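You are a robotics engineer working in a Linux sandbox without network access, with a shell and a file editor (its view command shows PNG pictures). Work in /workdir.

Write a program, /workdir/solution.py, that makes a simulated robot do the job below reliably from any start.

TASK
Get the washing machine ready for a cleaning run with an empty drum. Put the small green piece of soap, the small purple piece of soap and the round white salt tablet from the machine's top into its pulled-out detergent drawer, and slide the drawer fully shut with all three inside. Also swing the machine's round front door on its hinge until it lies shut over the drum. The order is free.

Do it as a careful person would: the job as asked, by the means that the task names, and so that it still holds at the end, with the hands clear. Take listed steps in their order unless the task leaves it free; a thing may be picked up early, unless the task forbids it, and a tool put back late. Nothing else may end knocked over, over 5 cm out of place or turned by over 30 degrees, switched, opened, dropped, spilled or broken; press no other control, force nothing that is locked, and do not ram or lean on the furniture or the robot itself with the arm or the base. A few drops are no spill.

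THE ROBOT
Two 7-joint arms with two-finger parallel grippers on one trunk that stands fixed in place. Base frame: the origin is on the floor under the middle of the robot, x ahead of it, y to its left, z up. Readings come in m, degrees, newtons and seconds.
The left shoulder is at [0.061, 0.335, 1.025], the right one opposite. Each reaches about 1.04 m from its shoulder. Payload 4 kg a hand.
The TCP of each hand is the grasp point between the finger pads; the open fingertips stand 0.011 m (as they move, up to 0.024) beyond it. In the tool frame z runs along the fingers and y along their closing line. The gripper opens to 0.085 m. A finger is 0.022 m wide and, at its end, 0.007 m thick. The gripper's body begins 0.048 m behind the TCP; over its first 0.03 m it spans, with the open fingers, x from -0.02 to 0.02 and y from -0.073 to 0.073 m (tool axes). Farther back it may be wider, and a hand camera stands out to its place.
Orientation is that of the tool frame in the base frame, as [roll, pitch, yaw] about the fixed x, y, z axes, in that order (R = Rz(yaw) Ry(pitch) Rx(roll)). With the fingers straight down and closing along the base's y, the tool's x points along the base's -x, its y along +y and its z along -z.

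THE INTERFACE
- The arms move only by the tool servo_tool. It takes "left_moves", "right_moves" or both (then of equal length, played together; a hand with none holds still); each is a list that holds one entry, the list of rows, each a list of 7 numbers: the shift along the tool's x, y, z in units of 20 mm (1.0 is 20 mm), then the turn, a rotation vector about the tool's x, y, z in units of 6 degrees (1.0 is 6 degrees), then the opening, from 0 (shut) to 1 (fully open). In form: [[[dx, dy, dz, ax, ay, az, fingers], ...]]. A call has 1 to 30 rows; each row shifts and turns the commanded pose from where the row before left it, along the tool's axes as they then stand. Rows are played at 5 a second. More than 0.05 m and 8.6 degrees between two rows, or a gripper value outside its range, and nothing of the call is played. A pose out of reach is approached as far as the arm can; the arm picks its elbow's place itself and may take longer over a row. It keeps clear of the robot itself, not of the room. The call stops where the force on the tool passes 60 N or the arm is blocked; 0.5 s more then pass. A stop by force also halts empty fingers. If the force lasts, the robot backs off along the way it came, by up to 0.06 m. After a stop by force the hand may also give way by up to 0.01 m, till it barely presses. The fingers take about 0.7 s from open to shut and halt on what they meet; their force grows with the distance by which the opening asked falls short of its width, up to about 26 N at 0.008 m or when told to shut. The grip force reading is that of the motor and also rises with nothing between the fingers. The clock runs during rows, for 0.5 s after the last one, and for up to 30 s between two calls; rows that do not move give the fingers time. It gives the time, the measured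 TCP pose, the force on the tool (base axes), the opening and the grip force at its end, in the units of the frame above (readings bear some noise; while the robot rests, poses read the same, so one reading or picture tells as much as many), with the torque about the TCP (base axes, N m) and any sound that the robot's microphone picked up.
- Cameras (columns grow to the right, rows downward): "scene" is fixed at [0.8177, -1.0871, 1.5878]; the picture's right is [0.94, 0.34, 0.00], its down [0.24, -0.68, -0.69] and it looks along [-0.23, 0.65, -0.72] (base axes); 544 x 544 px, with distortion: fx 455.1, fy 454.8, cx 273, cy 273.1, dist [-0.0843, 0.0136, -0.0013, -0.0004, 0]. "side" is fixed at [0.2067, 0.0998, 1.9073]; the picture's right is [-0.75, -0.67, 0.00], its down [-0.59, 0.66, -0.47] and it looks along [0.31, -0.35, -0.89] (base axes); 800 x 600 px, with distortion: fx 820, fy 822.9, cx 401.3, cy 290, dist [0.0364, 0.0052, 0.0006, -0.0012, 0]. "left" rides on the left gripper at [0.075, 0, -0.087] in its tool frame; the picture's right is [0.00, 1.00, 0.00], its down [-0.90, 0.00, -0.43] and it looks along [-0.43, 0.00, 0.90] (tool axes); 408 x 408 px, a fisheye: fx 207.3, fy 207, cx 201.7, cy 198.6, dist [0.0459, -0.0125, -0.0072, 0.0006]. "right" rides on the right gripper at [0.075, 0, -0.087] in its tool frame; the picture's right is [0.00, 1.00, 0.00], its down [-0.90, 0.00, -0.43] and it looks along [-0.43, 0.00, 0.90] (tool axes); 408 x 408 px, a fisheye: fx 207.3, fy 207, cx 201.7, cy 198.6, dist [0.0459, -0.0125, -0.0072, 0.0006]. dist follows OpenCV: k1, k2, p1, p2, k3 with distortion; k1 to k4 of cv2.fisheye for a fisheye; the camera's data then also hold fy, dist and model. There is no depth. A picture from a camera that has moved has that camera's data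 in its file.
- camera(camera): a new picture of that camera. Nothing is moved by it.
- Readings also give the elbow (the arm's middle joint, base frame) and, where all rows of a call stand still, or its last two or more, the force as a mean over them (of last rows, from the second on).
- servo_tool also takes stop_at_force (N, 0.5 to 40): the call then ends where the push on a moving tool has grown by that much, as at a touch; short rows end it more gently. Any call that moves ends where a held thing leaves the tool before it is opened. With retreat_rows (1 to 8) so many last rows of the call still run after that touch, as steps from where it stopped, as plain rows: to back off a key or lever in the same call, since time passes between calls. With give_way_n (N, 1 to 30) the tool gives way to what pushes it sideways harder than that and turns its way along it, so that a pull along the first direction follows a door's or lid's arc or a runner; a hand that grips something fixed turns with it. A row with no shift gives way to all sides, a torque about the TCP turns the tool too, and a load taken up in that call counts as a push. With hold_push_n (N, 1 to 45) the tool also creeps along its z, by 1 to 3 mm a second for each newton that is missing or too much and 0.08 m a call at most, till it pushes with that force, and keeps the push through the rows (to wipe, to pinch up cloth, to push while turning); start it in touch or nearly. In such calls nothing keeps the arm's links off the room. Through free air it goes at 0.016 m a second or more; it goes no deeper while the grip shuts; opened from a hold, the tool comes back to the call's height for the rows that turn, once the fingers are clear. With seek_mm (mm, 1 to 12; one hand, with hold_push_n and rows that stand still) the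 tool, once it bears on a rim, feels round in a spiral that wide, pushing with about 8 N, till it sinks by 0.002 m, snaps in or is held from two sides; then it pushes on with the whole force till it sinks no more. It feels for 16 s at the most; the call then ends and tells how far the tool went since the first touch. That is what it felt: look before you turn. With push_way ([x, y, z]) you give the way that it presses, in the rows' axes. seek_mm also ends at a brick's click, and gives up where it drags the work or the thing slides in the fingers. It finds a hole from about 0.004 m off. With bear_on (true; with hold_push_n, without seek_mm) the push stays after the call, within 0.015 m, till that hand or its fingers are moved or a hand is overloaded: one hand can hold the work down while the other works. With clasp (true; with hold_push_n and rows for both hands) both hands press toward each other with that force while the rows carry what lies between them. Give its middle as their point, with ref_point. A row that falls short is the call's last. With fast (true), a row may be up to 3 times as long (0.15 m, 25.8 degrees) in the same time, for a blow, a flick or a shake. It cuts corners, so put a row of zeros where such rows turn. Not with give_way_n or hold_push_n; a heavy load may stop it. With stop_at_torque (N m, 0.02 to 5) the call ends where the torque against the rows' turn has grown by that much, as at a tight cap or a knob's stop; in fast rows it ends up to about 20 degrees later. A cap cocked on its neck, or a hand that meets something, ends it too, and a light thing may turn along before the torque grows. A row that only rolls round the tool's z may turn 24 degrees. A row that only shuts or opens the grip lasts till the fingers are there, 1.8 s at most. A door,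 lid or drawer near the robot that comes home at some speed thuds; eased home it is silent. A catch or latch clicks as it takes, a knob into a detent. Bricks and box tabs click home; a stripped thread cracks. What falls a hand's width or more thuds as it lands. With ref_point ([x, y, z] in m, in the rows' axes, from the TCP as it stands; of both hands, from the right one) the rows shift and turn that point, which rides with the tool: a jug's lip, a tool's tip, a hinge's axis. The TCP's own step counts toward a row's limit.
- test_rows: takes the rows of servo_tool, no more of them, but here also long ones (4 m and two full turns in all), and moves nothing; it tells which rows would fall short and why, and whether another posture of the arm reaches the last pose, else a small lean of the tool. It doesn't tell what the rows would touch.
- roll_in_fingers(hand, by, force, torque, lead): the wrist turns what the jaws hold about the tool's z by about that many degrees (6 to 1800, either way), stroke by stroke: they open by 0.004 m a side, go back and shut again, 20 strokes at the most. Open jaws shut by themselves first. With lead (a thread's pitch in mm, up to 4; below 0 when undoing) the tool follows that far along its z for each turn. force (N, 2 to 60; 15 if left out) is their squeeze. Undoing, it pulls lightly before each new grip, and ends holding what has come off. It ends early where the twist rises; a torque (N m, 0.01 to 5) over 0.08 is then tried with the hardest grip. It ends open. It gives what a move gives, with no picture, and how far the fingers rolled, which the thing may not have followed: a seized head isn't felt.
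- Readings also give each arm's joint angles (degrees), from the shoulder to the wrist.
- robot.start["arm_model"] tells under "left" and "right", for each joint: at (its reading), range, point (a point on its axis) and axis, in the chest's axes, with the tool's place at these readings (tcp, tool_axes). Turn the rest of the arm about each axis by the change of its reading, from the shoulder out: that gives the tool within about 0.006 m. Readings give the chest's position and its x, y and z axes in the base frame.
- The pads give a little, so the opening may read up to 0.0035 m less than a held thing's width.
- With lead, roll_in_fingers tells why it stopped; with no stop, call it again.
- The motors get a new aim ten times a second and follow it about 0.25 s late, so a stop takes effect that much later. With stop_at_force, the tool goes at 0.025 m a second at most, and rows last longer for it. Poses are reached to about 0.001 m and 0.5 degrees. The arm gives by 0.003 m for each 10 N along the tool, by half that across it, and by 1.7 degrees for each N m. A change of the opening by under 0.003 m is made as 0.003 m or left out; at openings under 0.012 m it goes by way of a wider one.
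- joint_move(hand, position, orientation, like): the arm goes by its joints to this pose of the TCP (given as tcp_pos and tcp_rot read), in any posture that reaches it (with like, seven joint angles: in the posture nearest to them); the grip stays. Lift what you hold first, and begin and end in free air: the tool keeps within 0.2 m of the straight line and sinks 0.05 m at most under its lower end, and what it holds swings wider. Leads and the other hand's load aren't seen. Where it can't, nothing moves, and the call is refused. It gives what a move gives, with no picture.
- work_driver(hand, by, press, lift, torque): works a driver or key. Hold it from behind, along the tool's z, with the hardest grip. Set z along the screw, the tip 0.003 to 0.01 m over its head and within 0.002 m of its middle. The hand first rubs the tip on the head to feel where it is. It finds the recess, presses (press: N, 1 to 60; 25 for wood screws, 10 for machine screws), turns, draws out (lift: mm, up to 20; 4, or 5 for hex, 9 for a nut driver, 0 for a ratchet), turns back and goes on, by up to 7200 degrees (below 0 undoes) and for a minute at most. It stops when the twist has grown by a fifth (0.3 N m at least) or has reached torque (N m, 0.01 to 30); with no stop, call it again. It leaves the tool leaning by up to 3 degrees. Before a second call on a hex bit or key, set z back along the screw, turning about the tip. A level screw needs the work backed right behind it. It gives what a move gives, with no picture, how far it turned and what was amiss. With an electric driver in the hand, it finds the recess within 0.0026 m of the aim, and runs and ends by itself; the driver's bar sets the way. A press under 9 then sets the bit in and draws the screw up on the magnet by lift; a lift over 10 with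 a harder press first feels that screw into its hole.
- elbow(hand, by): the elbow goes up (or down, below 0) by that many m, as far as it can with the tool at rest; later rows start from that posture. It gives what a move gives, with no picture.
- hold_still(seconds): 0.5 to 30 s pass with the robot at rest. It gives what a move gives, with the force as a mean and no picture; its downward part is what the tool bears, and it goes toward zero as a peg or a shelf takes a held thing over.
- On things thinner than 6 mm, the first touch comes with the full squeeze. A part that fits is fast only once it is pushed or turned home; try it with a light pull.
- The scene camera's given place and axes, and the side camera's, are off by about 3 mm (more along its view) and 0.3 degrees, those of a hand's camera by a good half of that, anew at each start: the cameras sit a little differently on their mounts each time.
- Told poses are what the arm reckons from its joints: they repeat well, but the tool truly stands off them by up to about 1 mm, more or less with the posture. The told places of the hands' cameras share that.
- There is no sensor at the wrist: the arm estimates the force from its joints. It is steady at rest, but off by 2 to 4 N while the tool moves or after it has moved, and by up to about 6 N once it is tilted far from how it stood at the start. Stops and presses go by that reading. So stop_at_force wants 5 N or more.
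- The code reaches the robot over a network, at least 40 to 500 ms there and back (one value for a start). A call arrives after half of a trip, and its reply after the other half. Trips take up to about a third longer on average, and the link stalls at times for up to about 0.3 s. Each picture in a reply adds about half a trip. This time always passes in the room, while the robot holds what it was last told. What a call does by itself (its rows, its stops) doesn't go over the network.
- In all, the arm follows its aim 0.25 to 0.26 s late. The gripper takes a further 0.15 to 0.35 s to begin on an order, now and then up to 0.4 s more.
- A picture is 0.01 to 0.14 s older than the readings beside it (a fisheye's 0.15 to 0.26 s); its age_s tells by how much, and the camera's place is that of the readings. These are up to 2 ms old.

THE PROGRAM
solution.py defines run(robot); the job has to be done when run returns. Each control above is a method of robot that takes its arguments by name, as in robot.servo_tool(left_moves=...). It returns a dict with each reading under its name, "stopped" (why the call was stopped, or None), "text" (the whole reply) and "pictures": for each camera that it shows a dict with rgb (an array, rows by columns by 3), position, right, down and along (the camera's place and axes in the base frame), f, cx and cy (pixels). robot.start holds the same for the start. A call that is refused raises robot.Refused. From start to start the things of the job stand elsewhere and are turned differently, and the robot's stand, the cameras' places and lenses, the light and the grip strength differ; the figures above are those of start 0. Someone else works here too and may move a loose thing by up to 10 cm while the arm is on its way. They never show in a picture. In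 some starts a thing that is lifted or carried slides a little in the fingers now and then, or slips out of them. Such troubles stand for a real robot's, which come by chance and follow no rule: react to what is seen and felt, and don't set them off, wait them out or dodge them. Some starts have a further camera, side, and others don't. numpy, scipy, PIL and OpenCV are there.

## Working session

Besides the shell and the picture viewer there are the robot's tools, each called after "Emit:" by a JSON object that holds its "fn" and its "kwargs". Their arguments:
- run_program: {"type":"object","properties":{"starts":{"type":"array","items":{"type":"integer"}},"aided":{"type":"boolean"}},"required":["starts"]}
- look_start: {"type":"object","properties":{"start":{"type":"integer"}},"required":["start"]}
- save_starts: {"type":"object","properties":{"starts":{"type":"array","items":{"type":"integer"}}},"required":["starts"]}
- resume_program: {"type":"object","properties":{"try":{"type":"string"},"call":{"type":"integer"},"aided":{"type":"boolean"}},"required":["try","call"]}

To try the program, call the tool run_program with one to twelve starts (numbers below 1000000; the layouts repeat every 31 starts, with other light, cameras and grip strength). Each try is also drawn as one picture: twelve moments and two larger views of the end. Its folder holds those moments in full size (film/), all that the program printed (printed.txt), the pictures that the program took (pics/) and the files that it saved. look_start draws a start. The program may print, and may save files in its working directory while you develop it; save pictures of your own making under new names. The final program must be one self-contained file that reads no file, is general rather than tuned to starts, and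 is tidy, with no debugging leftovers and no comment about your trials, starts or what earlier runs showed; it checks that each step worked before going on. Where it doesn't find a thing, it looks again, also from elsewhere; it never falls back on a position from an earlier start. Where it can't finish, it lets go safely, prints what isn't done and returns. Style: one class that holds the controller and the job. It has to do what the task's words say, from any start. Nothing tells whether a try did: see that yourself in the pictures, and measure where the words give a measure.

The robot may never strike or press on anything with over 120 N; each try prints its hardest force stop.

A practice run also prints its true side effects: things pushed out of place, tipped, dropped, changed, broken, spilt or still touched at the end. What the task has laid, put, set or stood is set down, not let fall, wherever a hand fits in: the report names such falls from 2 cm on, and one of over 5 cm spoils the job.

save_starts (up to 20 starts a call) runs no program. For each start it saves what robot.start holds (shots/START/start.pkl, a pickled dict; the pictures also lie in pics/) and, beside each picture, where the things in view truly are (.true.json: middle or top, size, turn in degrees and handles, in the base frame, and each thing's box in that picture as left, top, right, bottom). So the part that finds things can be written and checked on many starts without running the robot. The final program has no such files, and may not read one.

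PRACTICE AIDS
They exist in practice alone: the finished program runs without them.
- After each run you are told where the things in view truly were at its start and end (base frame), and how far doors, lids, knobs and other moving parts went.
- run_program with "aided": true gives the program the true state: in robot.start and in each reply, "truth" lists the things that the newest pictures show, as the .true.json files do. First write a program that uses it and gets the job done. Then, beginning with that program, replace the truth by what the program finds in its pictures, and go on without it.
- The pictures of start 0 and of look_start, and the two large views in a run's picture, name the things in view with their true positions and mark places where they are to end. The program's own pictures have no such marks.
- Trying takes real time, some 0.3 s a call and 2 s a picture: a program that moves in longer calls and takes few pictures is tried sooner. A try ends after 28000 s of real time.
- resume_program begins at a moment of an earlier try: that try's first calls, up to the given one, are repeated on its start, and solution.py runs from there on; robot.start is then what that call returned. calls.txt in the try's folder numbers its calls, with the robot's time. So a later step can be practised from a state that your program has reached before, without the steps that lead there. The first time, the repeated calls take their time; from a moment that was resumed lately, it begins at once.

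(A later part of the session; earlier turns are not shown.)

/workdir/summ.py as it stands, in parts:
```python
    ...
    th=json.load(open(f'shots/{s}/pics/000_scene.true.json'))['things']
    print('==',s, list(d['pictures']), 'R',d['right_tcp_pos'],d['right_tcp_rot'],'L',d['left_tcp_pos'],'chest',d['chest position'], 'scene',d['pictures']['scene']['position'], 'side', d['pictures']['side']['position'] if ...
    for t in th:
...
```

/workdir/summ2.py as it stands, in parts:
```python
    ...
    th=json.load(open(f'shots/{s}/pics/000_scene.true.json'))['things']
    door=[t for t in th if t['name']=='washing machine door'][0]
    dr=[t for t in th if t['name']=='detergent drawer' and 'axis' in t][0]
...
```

View /workdir/m1.png

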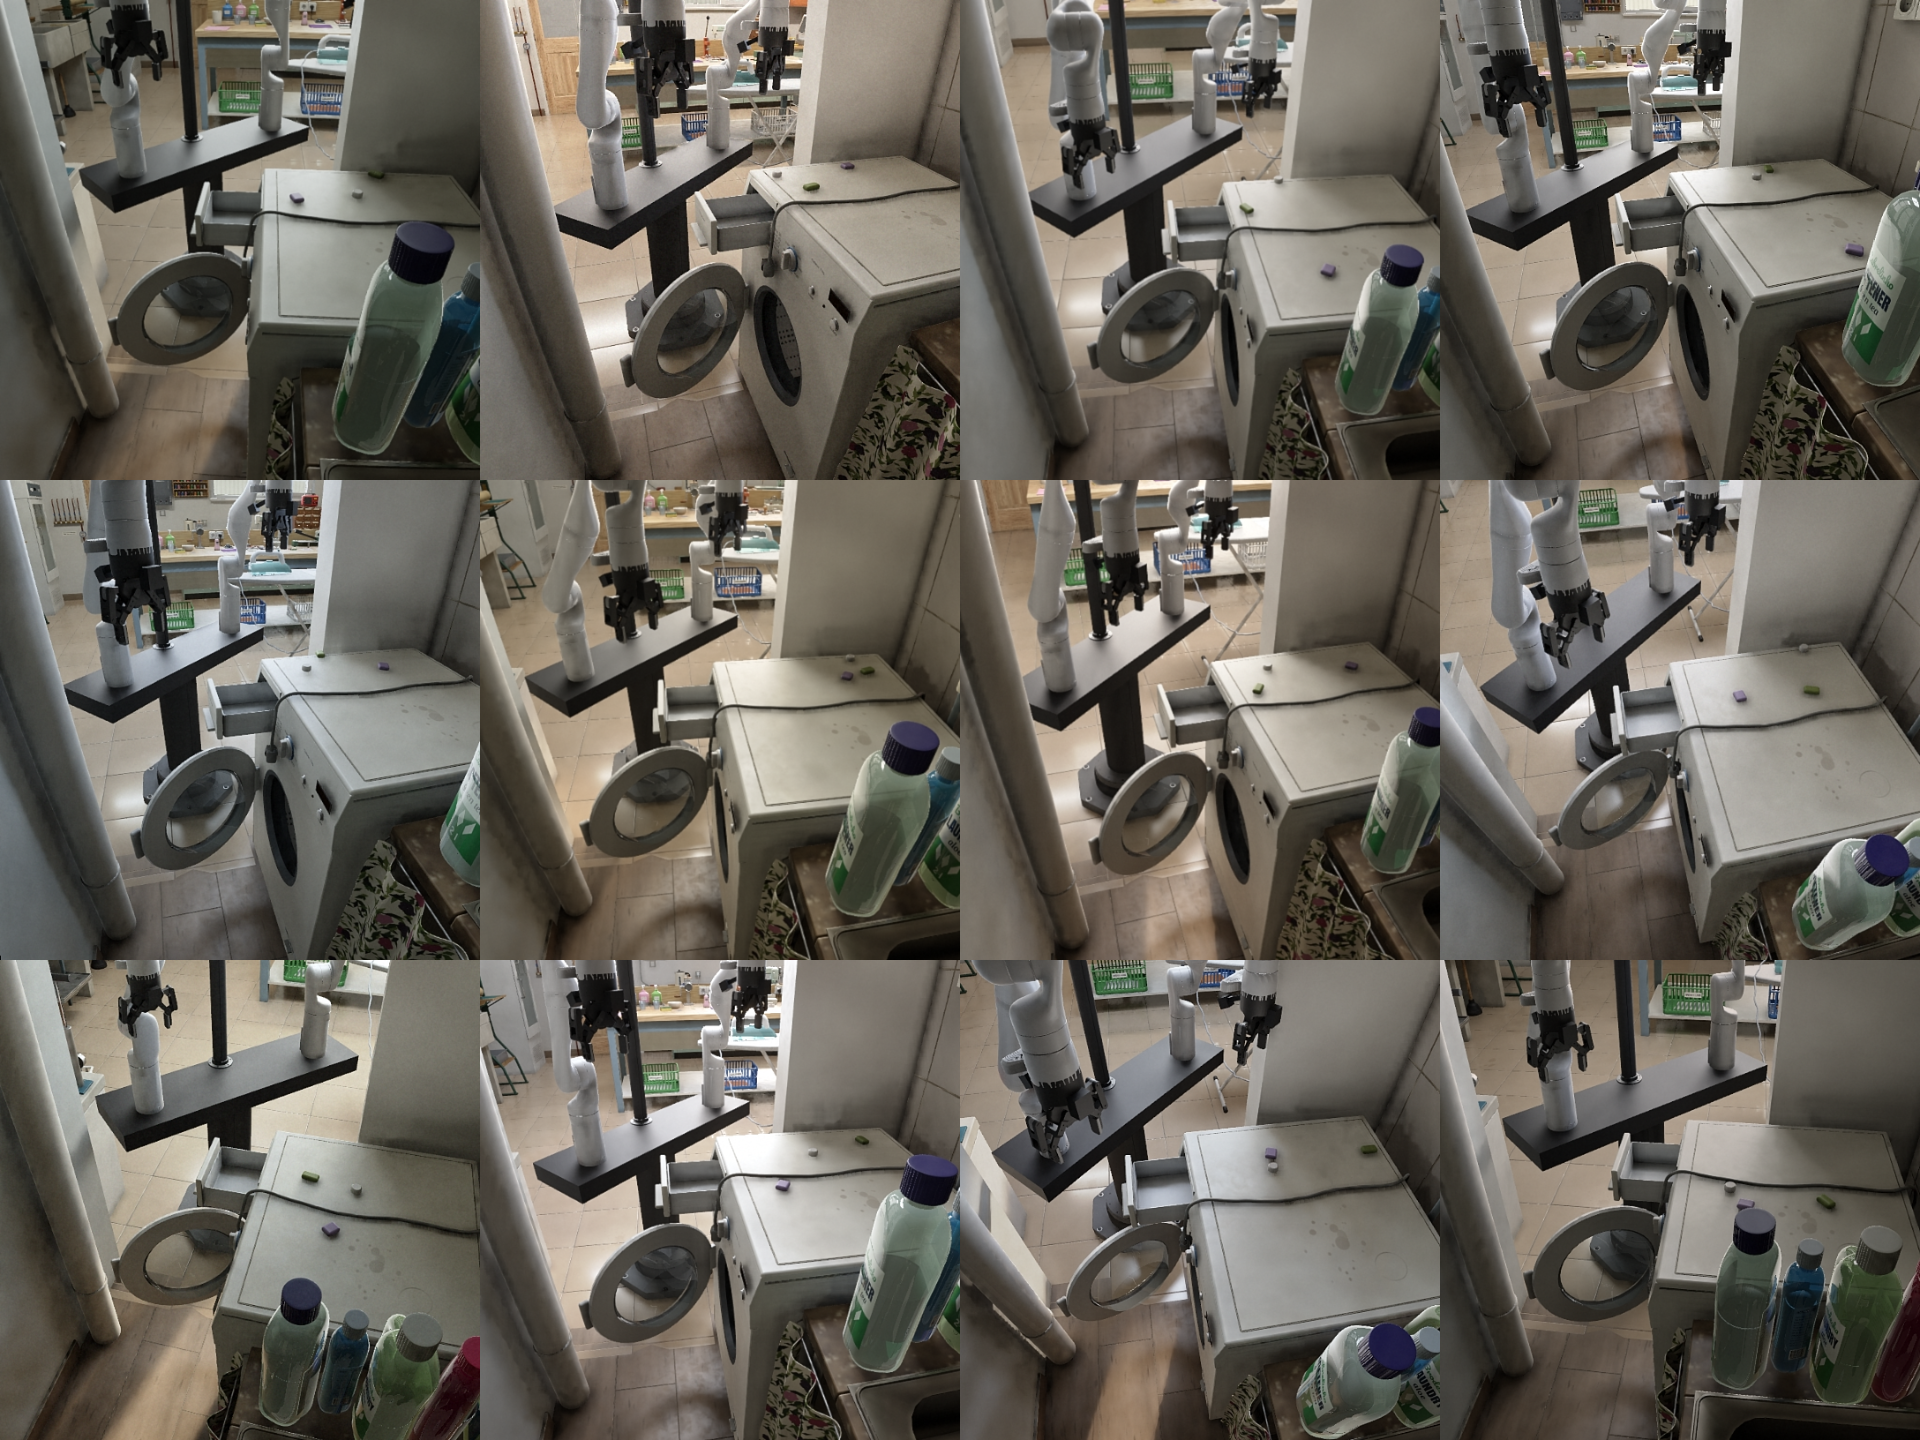

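```bash
mkdir -p /workdir/dev; cd /workdir/dev; cat > lib.py <<'E'
import pickle, json, os, numpy as np, cv2
def load(s):
    d=pickle.load(open(f'/workdir/shots/{s}/start.pkl','rb'))
    th=json.load(open(f'/workdir/shots/{s}/pics/000_scene.true.json'))['things']
    return d,th
def frame(th):
    door=[t for t in th if t['name']=='washing machine door'][0]
    c=np.sqrt(.5)
    return np.array([*door['pivot'][:2],0]), np.array([[c,c,0],[-c,c,0],[0,0,1]])  # columns u,w,z
def proj(p,P):
    P=np.asarray(P,float); d=P-np.asarray(p['position'])
    x=d@np.asarray(p['right']); y=d@np.asarray(p['down']); z=d@np.asarray(p['along'])
    k=p['dist']
    if p['model']=='fisheye':
        r=np.hypot(x,y)+1e-12; t=np.arctan2(r,z); t2=t*t
        td=t*(1+t2*(k[0]+t2*(k[1]+t2*(k[2]+t2*k[3]))))
        a=x/r*td; b=y/r*td; ok=t<1.2
    else:
        ok=z>0.05; z=np.where(ok,z,1); x=x/z;y=y/z; r2=x*x+y*y; ok&=r2<1.5
        g=1+r2*(k[0]+r2*(k[1]+r2*k[4]))
        a=x*g+2*k[2]*x*y+k[3]*(r2+2*x*x); b=y*g+k[2]*(r2+2*y*y)+2*k[3]*x*y
    uv=np.stack([a*p['f']+p['cx'],b*p['fy']+p['cy']],-1)
    return np.where(ok[...,None],uv,-1e4)
def ray(p,uv):
    uv=np.asarray(uv,float).reshape(-1,1,2)
    K=np.array([[p['f'],0,p['cx']],[0,p['fy'],p['cy']],[0,0,1]])
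    if p['model']=='fisheye': n=cv2.fisheye.undistortPoints(uv,K,np.array(p['dist'],float))
    else: n=cv2.undistortPoints(uv,K,np.array(p['dist'],float))
    n=n.reshape(-1,2)
    r=n[:,:1]*np.array(p['right'])+n[:,1:]*np.array(p['down'])+np.array(p['along'])
    return r/np.linalg.norm(r,axis=1,keepdims=True)
def ortho(p,O,R,o,a,b,na,nb,res):
    A,B=np.meshgrid(np.arange(na)*res,np.arange(nb)*res)
    P=np.asarray(o)+A[...,None]*np.asarray(a)+B[...,None]*np.asarray(b)
    uv=proj(p,O+P@R.T).astype(np.float32)
    im=cv2.remap(p['rgb'],uv[...,0],uv[...,1],cv2.INTER_CUBIC)
    h,w=p['rgb'].shape[:2]
    ok=(uv[...,0]>0)&(uv[...,1]>0)&(uv[...,0]<w-1)&(uv[...,1]<h-1)
    return im,ok
def grid(im,a0,b0,sa,sb,res,step=0.05):
    im=im.copy(); h,w=im.shape[:2]
    for v in np.arange(-2,2,step):
        x=int(round((v-a0)*sa/res)); y=int(round((v-b0)*sb/res))
        if 0<=x<w:
            im[::6,x]=(255,0,0); cv2.putText(im,'%.2f'%v,(x+1,10),0,0.35,(255,255,0),1)
        if 0<=y<h:
            im[y,::6]=(255,0,0); cv2.putText(im,'%.2f'%v,(0,y-1),0,0.35,(255,255,0),1)
    return im
def save(n,im): cv2.imwrite(n,im[...,::-1] if im.ndim==3 else im)
def loadpic(path):
    p=json.load(open(path[:-4]+'.json')); p={k:(np.array(v) if isinstance(v,list) else v) for k,v in p.items()}
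    p['rgb']=cv2.imread(path)[...,::-1].copy(); return p
E
cat > o1.py <<'E'
from lib import *
st=[]
for s in range(40):
    d,th=load(s);O,R=frame(th)
    for c in('side','scene'):
        if c in d['pictures']:
            im,ok=ortho(d['pictures'][c],O,R,(-0.3,0.75,0.85),(1,0,0),(0,-1,0),1000,1000,0.001)
            im=im.astype(np.float32); m=np.median(im[300:600,300:700]); im*=170/max(m,1); im[~ok]=np.nan; st.append(im.astype(np.float16))
out=np.zeros((1000,1000,3))
for i in range(0,1000,100): out[i:i+100]=np.nanmedian(np.array([x[i:i+100] for x in st],np.float32),0)
save('top.png',grid(np.nan_to_num(out).clip(0,255).astype(np.uint8),-0.3,0.75,1,-1,0.001))
E
python3 o1.py 2>/dev/null
```

```text
(no output)
```

View /workdir/dev/top.png

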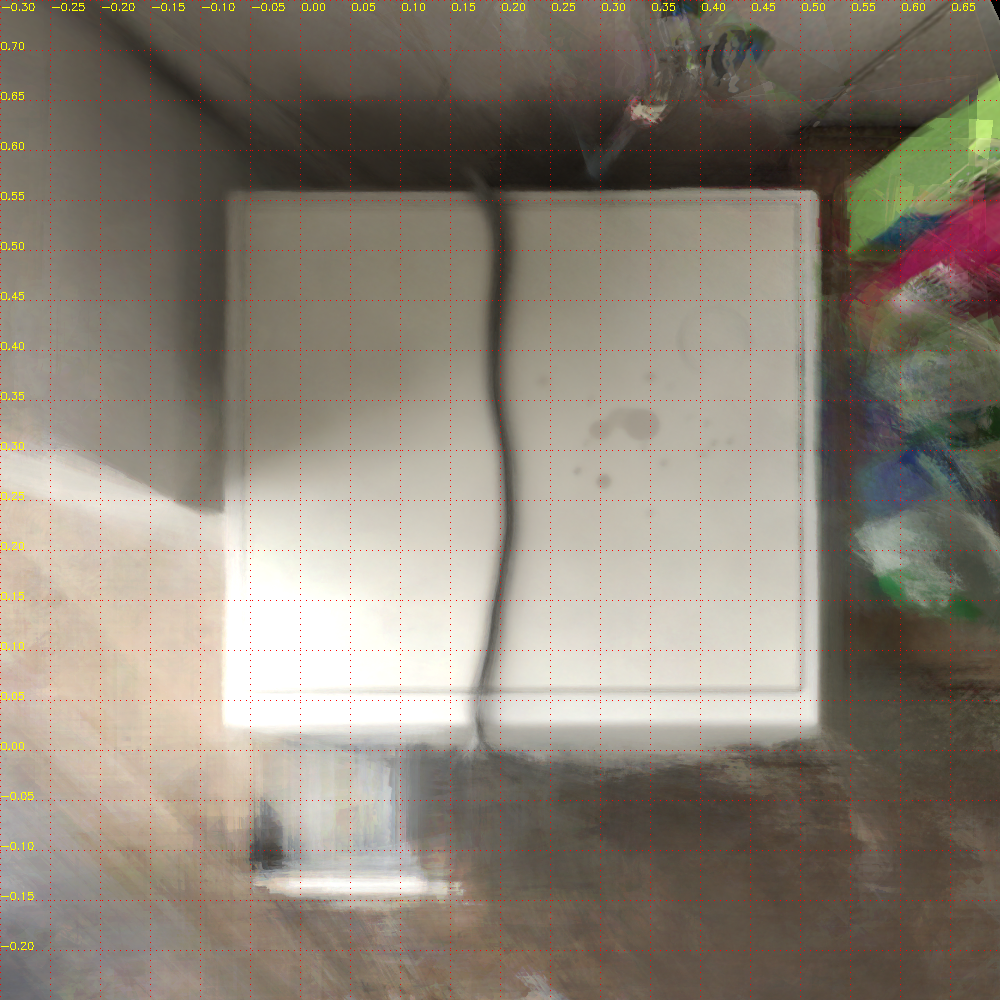

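```bash
cd /workdir/dev; python3 -c "
import cv2,numpy as np,os
ims=[cv2.resize(cv2.imread(f'../shots/{s}/pics/000_side.png'),(640,480)) for s in (1,2,3,4,5,7,8,11,12)]
cv2.imwrite('m2.png',np.vstack([np.hstack(ims[i*3:i*3+3]) for i in range(3)]))
"
cat > o2.py <<'E'
from lib import *
def med(o,a,b,na,nb,res,cams,cond):
    st=[]
    for s in range(40):
        d,th=load(s);O,R=frame(th)
        for c in cams:
            if c in d['pictures'] and cond((d['pictures'][c]['position']-O)@R):
                im,ok=ortho(d['pictures'][c],O,R,o,a,b,na,nb,res)
                im=im.astype(np.float32); im*=110/max(np.mean(im[ok]),1); im[~ok]=np.nan; st.append(im.astype(np.float16))
    print(len(st))
    out=np.zeros((nb,na,3))
    for i in range(0,nb,100): out[i:i+100]=np.nanmedian(np.array([x[i:i+100] for x in st],np.float32),0)
    return np.nan_to_num(out).clip(0,255).astype(np.uint8)
a=grid(med((-0.15,0.022,0.9),(1,0,0),(0,0,-1),750,800,0.001,('scene','side'),lambda p:p[1]<-0.25),-0.15,0.9,1,-1,0.001)
c,s=np.cos(np.radians(60)),np.sin(np.radians(60))
b=grid(med((-0.1*c,0.1*s,0.9),(c,-s,0),(0,0,-1),650,800,0.001,('scene',),lambda p:True),-0.1,0.9,1,-1,0.001)
save('front.png',np.hstack([a,b]))
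E
python3 o2.py 2>/dev/null
```

```text
8
40
```

View /workdir/dev/m2.png

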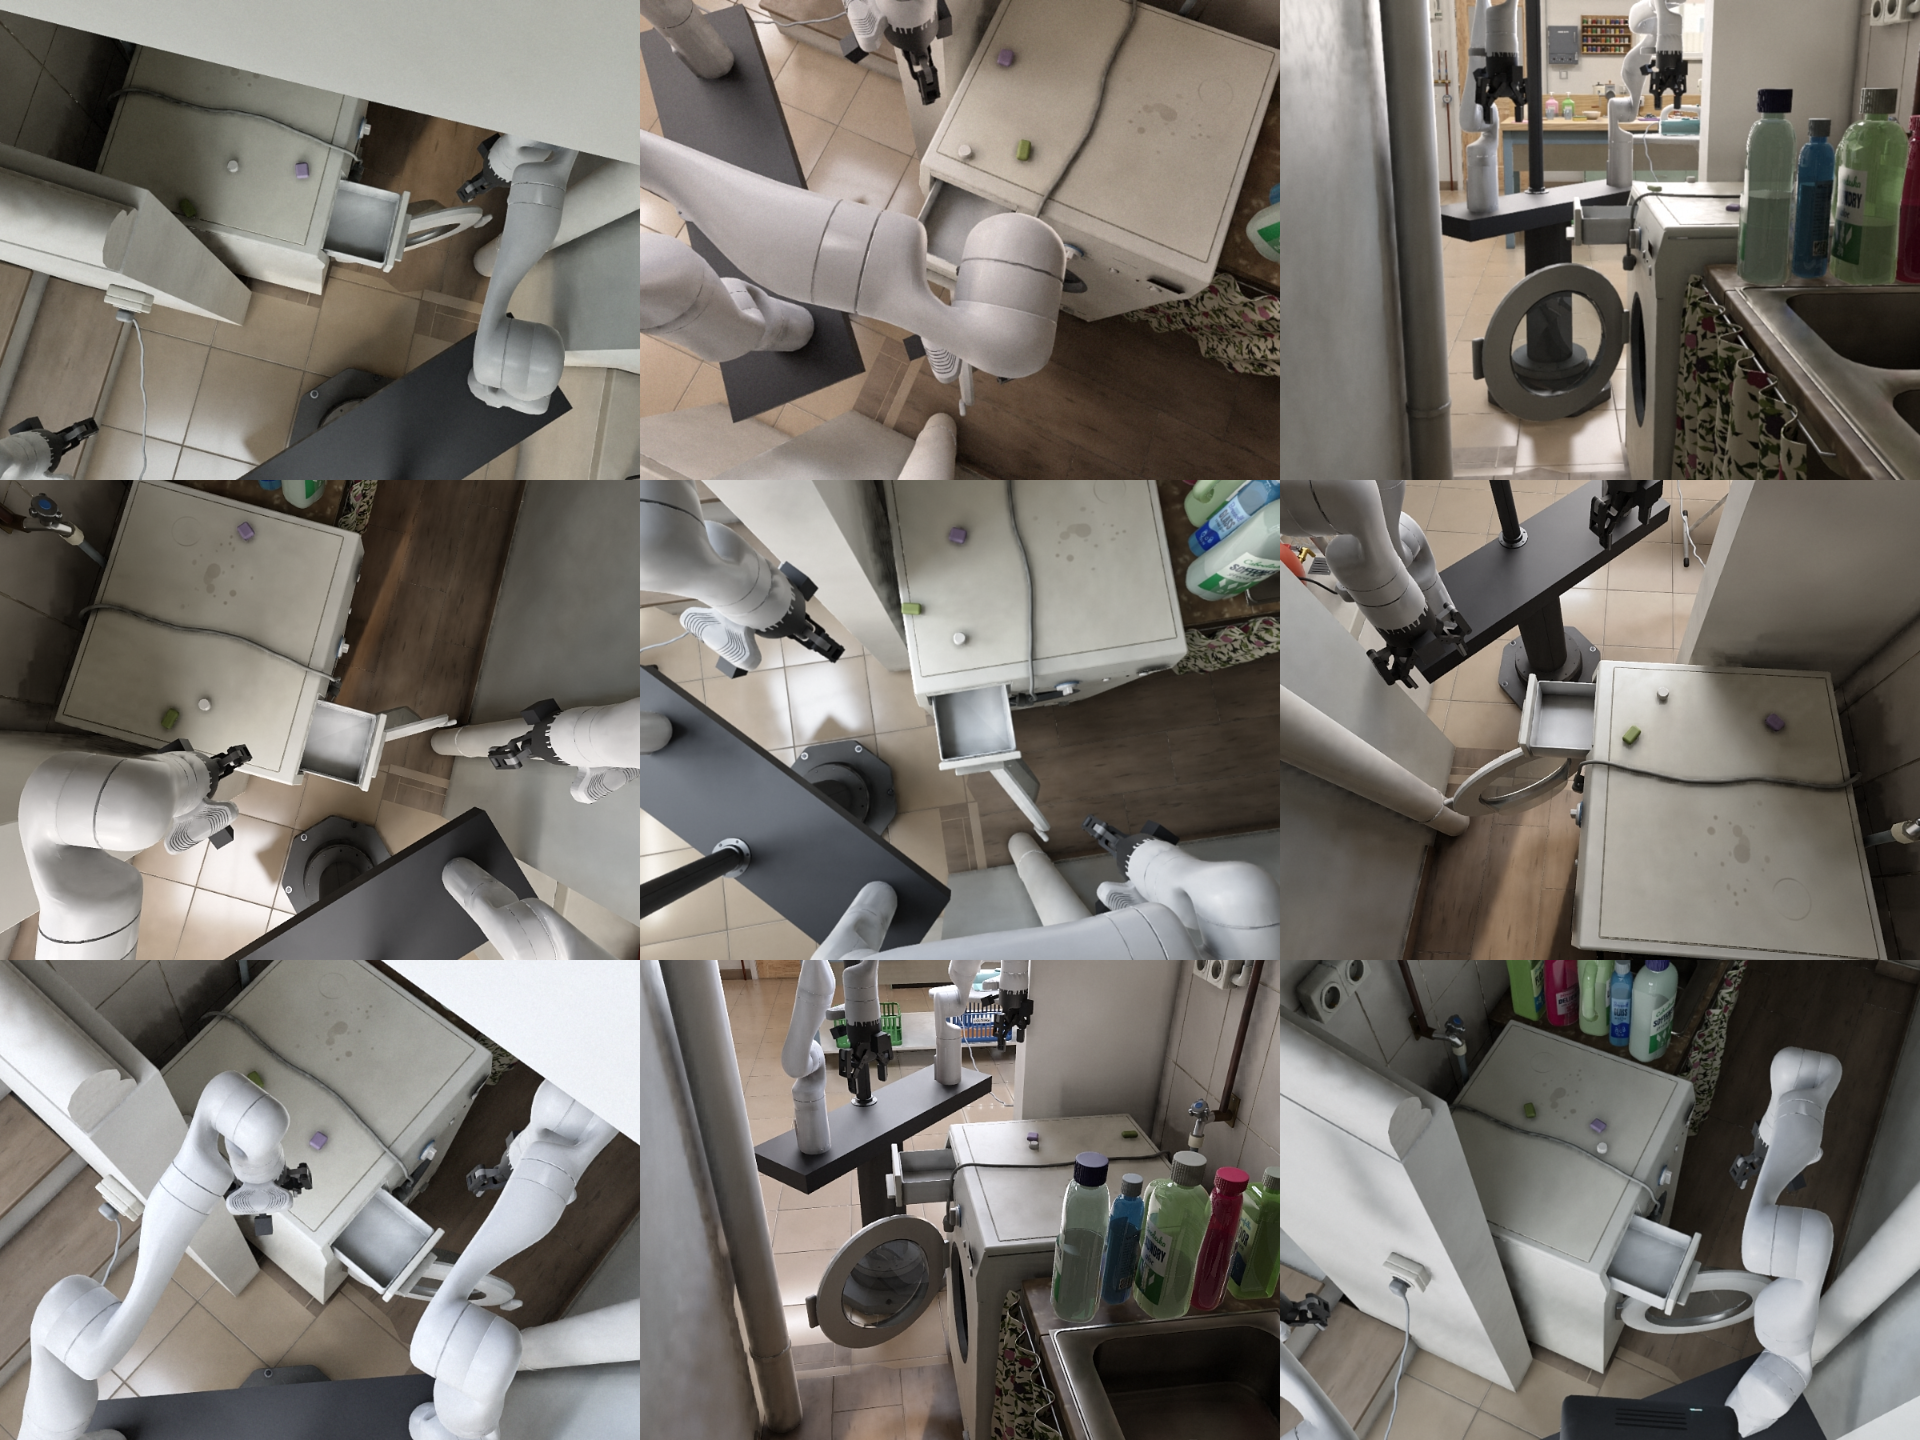

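View /workdir/dev/front.png

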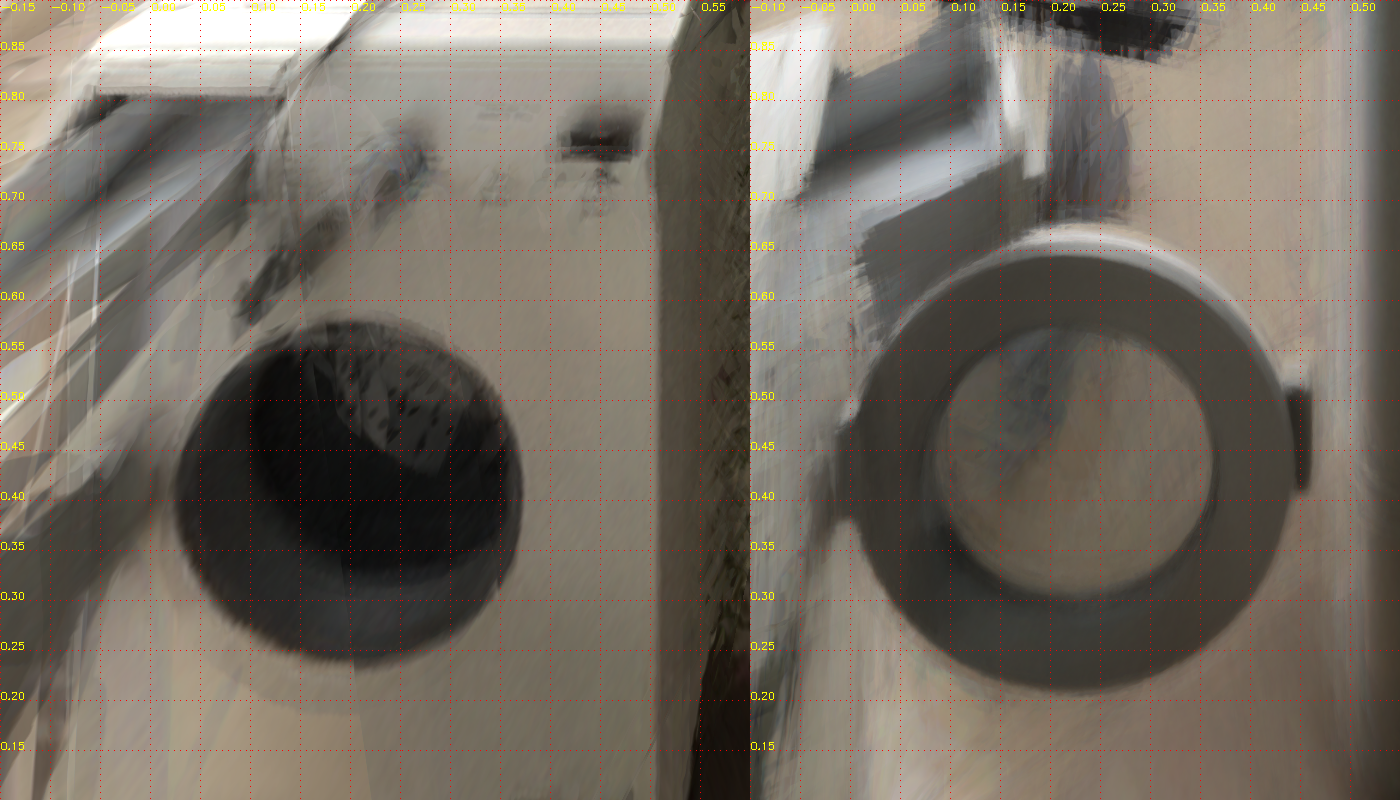

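```bash
cd /workdir/dev; cat > o3.py <<'E'
from lib import *
import sys
D=[load(s) for s in range(40)]
def med(o,a,b,na,nb,res,cams,cond=lambda p:True):
    st=[]
    for d,th in D:
        O,R=frame(th)
        for c in cams:
            if c in d['pictures'] and cond((d['pictures'][c]['position']-O)@R):
                im,ok=ortho(d['pictures'][c],O,R,o,a,b,na,nb,res)
                if ok.sum()<100: continue
                im=im.astype(np.float32); im*=120/max(np.mean(d['pictures'][c]['rgb']),1); im[~ok]=np.nan; st.append(im.astype(np.float16))
    out=np.zeros((nb,na,3))
    for i in range(0,nb,100): out[i:i+100]=np.nanmedian(np.array([x[i:i+100] for x in st],np.float32),0)
    return np.nan_to_num(out).clip(0,255).astype(np.uint8)
if __name__=='__main__':
    a=grid(med((-0.8,0.8,0),(1,0,0),(0,-1,0),800,800,0.002,('scene',)),-0.8,0.8,1,-1,0.002,0.1)
    b=grid(med((-0.8,0.8,0),(1,0,0),(0,-1,0),800,800,0.002,('side',),lambda p:p[0]<0.2),-0.8,0.8,1,-1,0.002,0.1)
    save('floor.png',np.hstack([a,b]))
E
python3 o3.py 2>/dev/null
```

```text
(no output)
```

View /workdir/dev/floor.png

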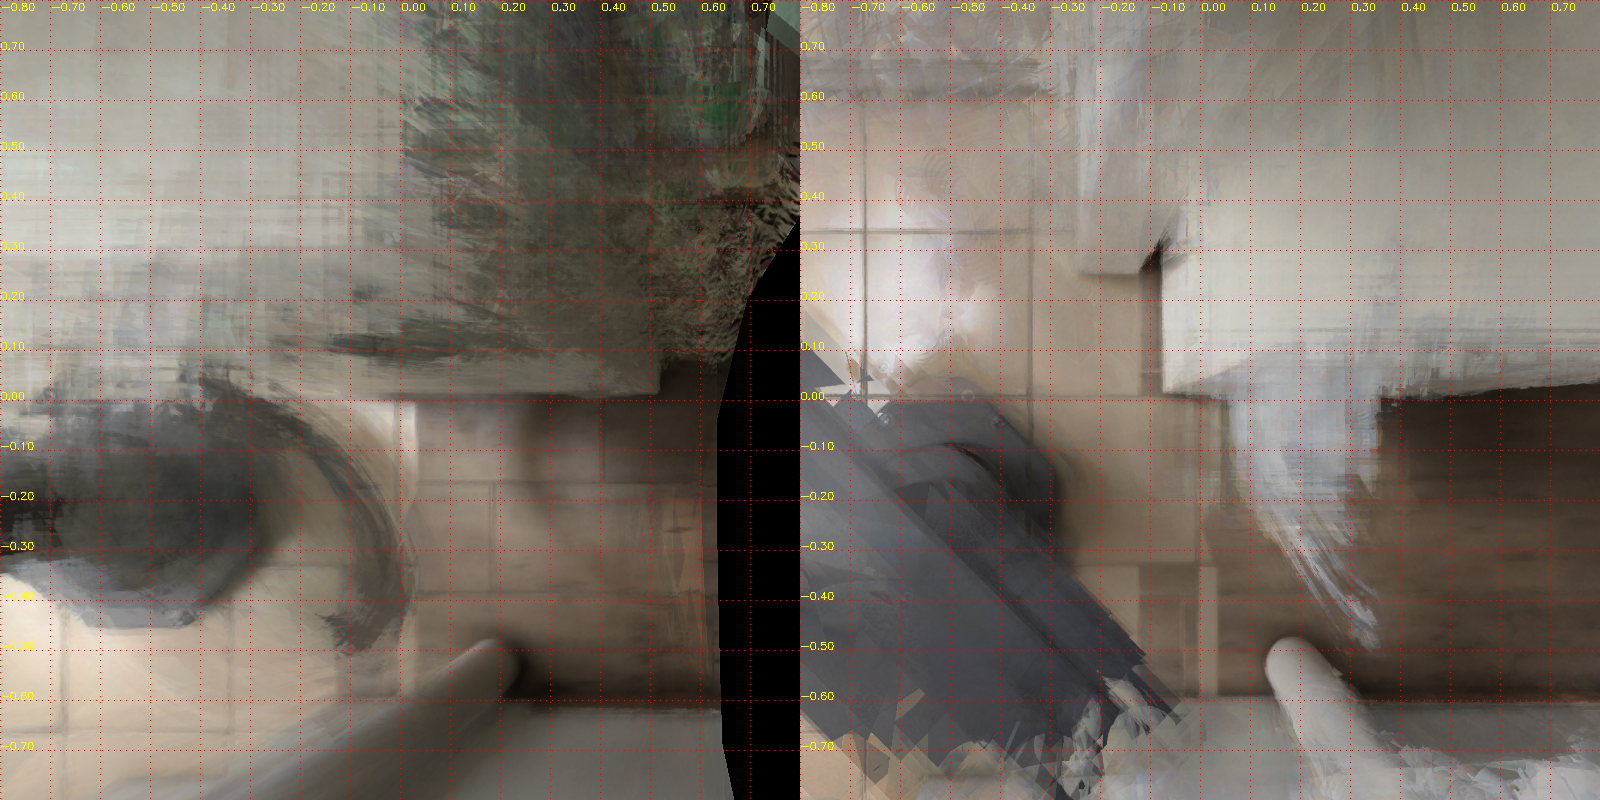

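```bash
cd /workdir/dev; cat > o4.py <<'E'
from o3 import *
a=grid(med((-0.122,-0.1,1.9),(0,1,0),(0,0,-1),500,600,0.002,('scene','side'),lambda p:p[0]>0.1),-0.1,1.9,1,-1,0.002,0.1)
a2=grid(med((-0.245,-0.1,1.9),(0,1,0),(0,0,-1),500,600,0.002,('side',),lambda p:p[0]<-0.25),-0.1,1.9,1,-1,0.002,0.1)
b=grid(med((-0.3,0.62,1.9),(1,0,0),(0,0,-1),600,600,0.002,('side','scene')),-0.3,1.9,1,-1,0.002,0.1)
c=grid(med((0.63,-0.1,1.9),(0,1,0),(0,0,-1),400,600,0.002,('side','scene')),-0.1,1.9,1,-1,0.002,0.1)
save('walls.png',np.hstack([a,a2,b,c]))
for d,th in D[:31]:
    O,R=frame(th)
    print([ (c,np.round((d['pictures'][c]['position']-O)@R,2)) for c in d['pictures'] if c in('side','scene')], np.round((np.array([0.06,-0.335,1.025])-O)@R,2))
E
python3 o4.py 2>/dev/null
```

```text
[('scene', array([ 0.78, -0.37,  1.59])), ('side', array([-0.49,  0.04,  1.91]))] [-0.29 -0.37  1.02]
[('scene', array([0.99, 0.03, 1.35])), ('side', array([-0.29, -0.03,  2.29]))] [-0.24 -0.42  1.02]
[('scene', array([ 0.9 , -0.34,  1.24])), ('side', array([ 0.15, -0.28,  1.7 ]))] [-0.19 -0.37  1.02]
[('scene', array([ 1.17, -0.19,  1.57])), ('side', array([ 1.79, -0.18,  1.13]))] [-0.24 -0.42  1.02]
[('scene', array([ 0.94, -0.21,  1.24])), ('side', array([ 0.01, -0.01,  1.71]))] [-0.19 -0.42  1.02]
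[('scene', array([ 0.91, -0.24,  1.25])), ('side', array([ 0.01, -0.1 ,  1.76]))] [-0.24 -0.42  1.02]
[('scene', array([ 0.96, -0.08,  1.4 ]))] [-0.24 -0.42  1.02]
[('scene', array([ 1.15, -0.33,  1.57])), ('side', array([0.45, 0.06, 1.71]))] [-0.24 -0.42  1.02]
[('scene', array([ 0.76, -0.1 ,  1.6 ])), ('side', array([-0.28, -0.15,  2.15]))] [-0.19 -0.37  1.02]
[('scene', array([1.11, 0.21, 1.77])), ('side', array([-0.33, -0.09,  1.9 ]))] [-0.24 -0.42  1.02]
[('scene', array([ 1.01, -0.12,  1.33])), ('side', array([0.51, 0.02, 1.76]))] [-0.19 -0.37  1.02]
[('scene', array([ 0.75, -0.06,  1.58])), ('side', array([ 1.62, -0.18,  1.69]))] [-0.19 -0.37  1.02]
[('scene', array([1.24, 0.16, 1.63])), ('side', array([-0.58, -0.2 ,  2.2 ]))] [-0.19 -0.37  1.02]
[('scene', array([0.75, 0.04, 1.64])), ('side', array([-0.31, -0.08,  1.92]))] [-0.24 -0.42  1.02]
[('scene', array([ 0.78, -0.01,  1.54])), ('side', array([-0.09, -0.03,  1.77]))] [-0.29 -0.37  1.02]
[('scene', array([ 0.88, -0.06,  1.38])), ('side', array([-0.02, -0.11,  1.75]))] [-0.24 -0.32  1.02]
[('scene', array([0.85, 0.09, 1.37])), ('side', array([0.3 , 0.06, 1.71]))] [-0.19 -0.42  1.02]
[('scene', array([ 0.91, -0.15,  1.48])), ('side', array([-0.28, -0.05,  1.92]))] [-0.24 -0.42  1.02]
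[('scene', array([0.88, 0.08, 1.35])), ('side', array([-0.03, -0.1 ,  1.77]))] [-0.19 -0.42  1.02]
[('scene', array([0.65, 0.06, 1.61])), ('side', array([-0.07, -0.08,  1.77]))] [-0.19 -0.37  1.02]
[('scene', array([ 0.62, -0.21,  1.75])), ('side', array([-0.3 , -0.01,  2.3 ]))] [-0.24 -0.42  1.02]
[('scene', array([0.9 , 0.04, 1.37])), ('side', array([-0.06,  0.01,  1.75]))] [-0.19 -0.37  1.02]
[('scene', array([1.19, 0.04, 1.53])), ('side', array([ 0.4 , -0.08,  1.7 ]))] [-0.19 -0.37  1.02]
[('scene', array([ 1.25, -0.21,  1.4 ])), ('side', array([ 0.49, -0.09,  1.66]))] [-0.19 -0.37  1.02]
[('scene', array([ 0.66, -0.25,  1.58])), ('side', array([-0.32,  0.16,  2.  ]))] [-0.19 -0.37  1.02]
[('scene', array([ 0.88, -0.05,  1.51])), ('side', array([-0.14,  0.01,  1.8 ]))] [-0.24 -0.32  1.02]
[('scene', array([ 0.78, -0.17,  1.47])), ('side', array([0.04, 0.03, 1.74]))] [-0.24 -0.42  1.02]
[('scene', array([ 1.19, -0.29,  1.63])), ('side', array([0.49, 0.05, 1.75]))] [-0.24 -0.47  1.02]
[('scene', array([ 0.66, -0.03,  1.57])), ('side', array([ 0.03, -0.05,  1.74]))] [-0.19 -0.42  1.02]
[('scene', array([ 0.96, -0.  ,  1.75])), ('side', array([0.34, 0.18, 1.65]))] [-0.19 -0.37  1.02]
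[('scene', array([ 0.71, -0.1 ,  1.73])), ('side', array([-0.27,  0.02,  1.95]))] [-0.24 -0.32  1.02]
```

View /workdir/dev/walls.png

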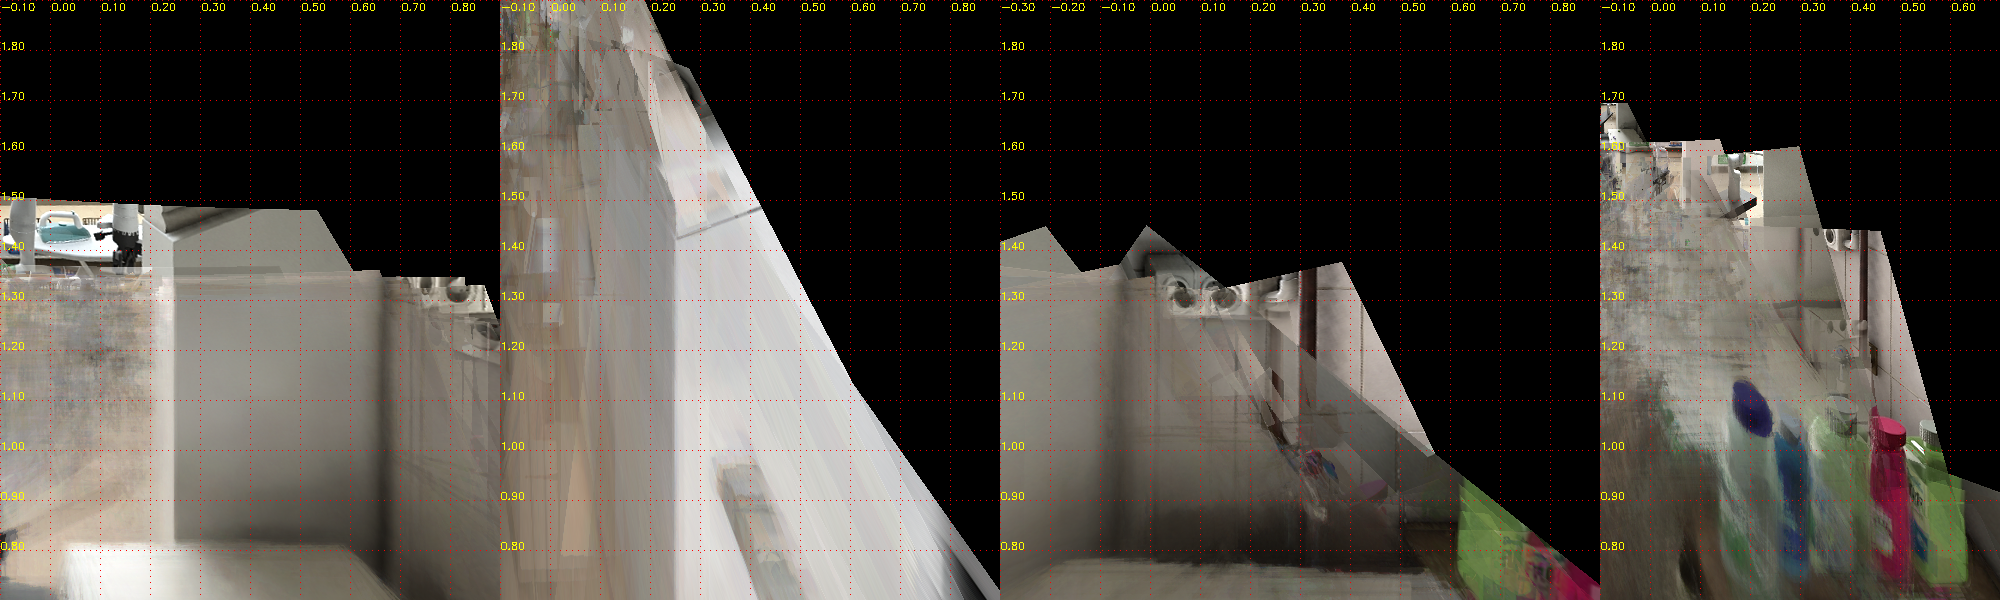

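```bash
cd /workdir/dev; cat > o5.py <<'E'
from o3 import *
# silhouette of the hand in the tool's x-z plane, from cameras that look along the tool's y
out=[]
L=[]
for s,(d,th) in enumerate(D):
    for h in('right','left'):
        t=np.array(d[h+'_tcp_pos'])
        for c in('scene','side'):
            if c in d['pictures']:
                v=t+[0,0,0.1]-d['pictures'][c]['position']; n=np.linalg.norm(v); v/=n
                uv=proj(d['pictures'][c],t+[0,0,0.2])
                if uv.min()>0: L.append((abs(v[1]),abs(v[0]),s,h,c,n))
L.sort(reverse=True)
for a,_,s,h,c,n in L[:4]:
    d=D[s][0]; print(a,s,h,c,n)
    im,ok=ortho(d['pictures'][c],np.array(d[h+'_tcp_pos']),np.eye(3),(-0.16,0,0.3),(1,0,0),(0,0,-1),480,510,0.000667)
    out.append(grid(im,-0.16,0.3,1,-1,0.000667,0.04))
L.sort(key=lambda x:-x[1]); o2=[]
for _,a,s,h,c,n in L[:4]:
    d=D[s][0]; print(a,s,h,c,n)
    im,ok=ortho(d['pictures'][c],np.array(d[h+'_tcp_pos']),np.eye(3),(0,-0.16,0.3),(0,1,0),(0,0,-1),480,510,0.000667)
    o2.append(grid(im,-0.16,0.3,1,-1,0.000667,0.04))
save('hand.png',np.vstack([np.hstack(out),np.hstack(o2)]))
E
python3 o5.py 2>/dev/null
```

```text
0.9257179703378698 2 left scene 1.0720327700215138
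0.9114384658651398 17 left scene 1.5393249819320154
0.9005215308530458 4 left scene 1.0677146154286734
0.8737778898251741 20 left scene 1.3815868014714097
0.9331477415321243 16 right scene 0.7398614059403288
0.900390201431175 39 right scene 0.8326390034102412
0.8951198707851458 33 right scene 0.7045983678664037
0.8409164905578063 12 right scene 1.2288972943252823
```

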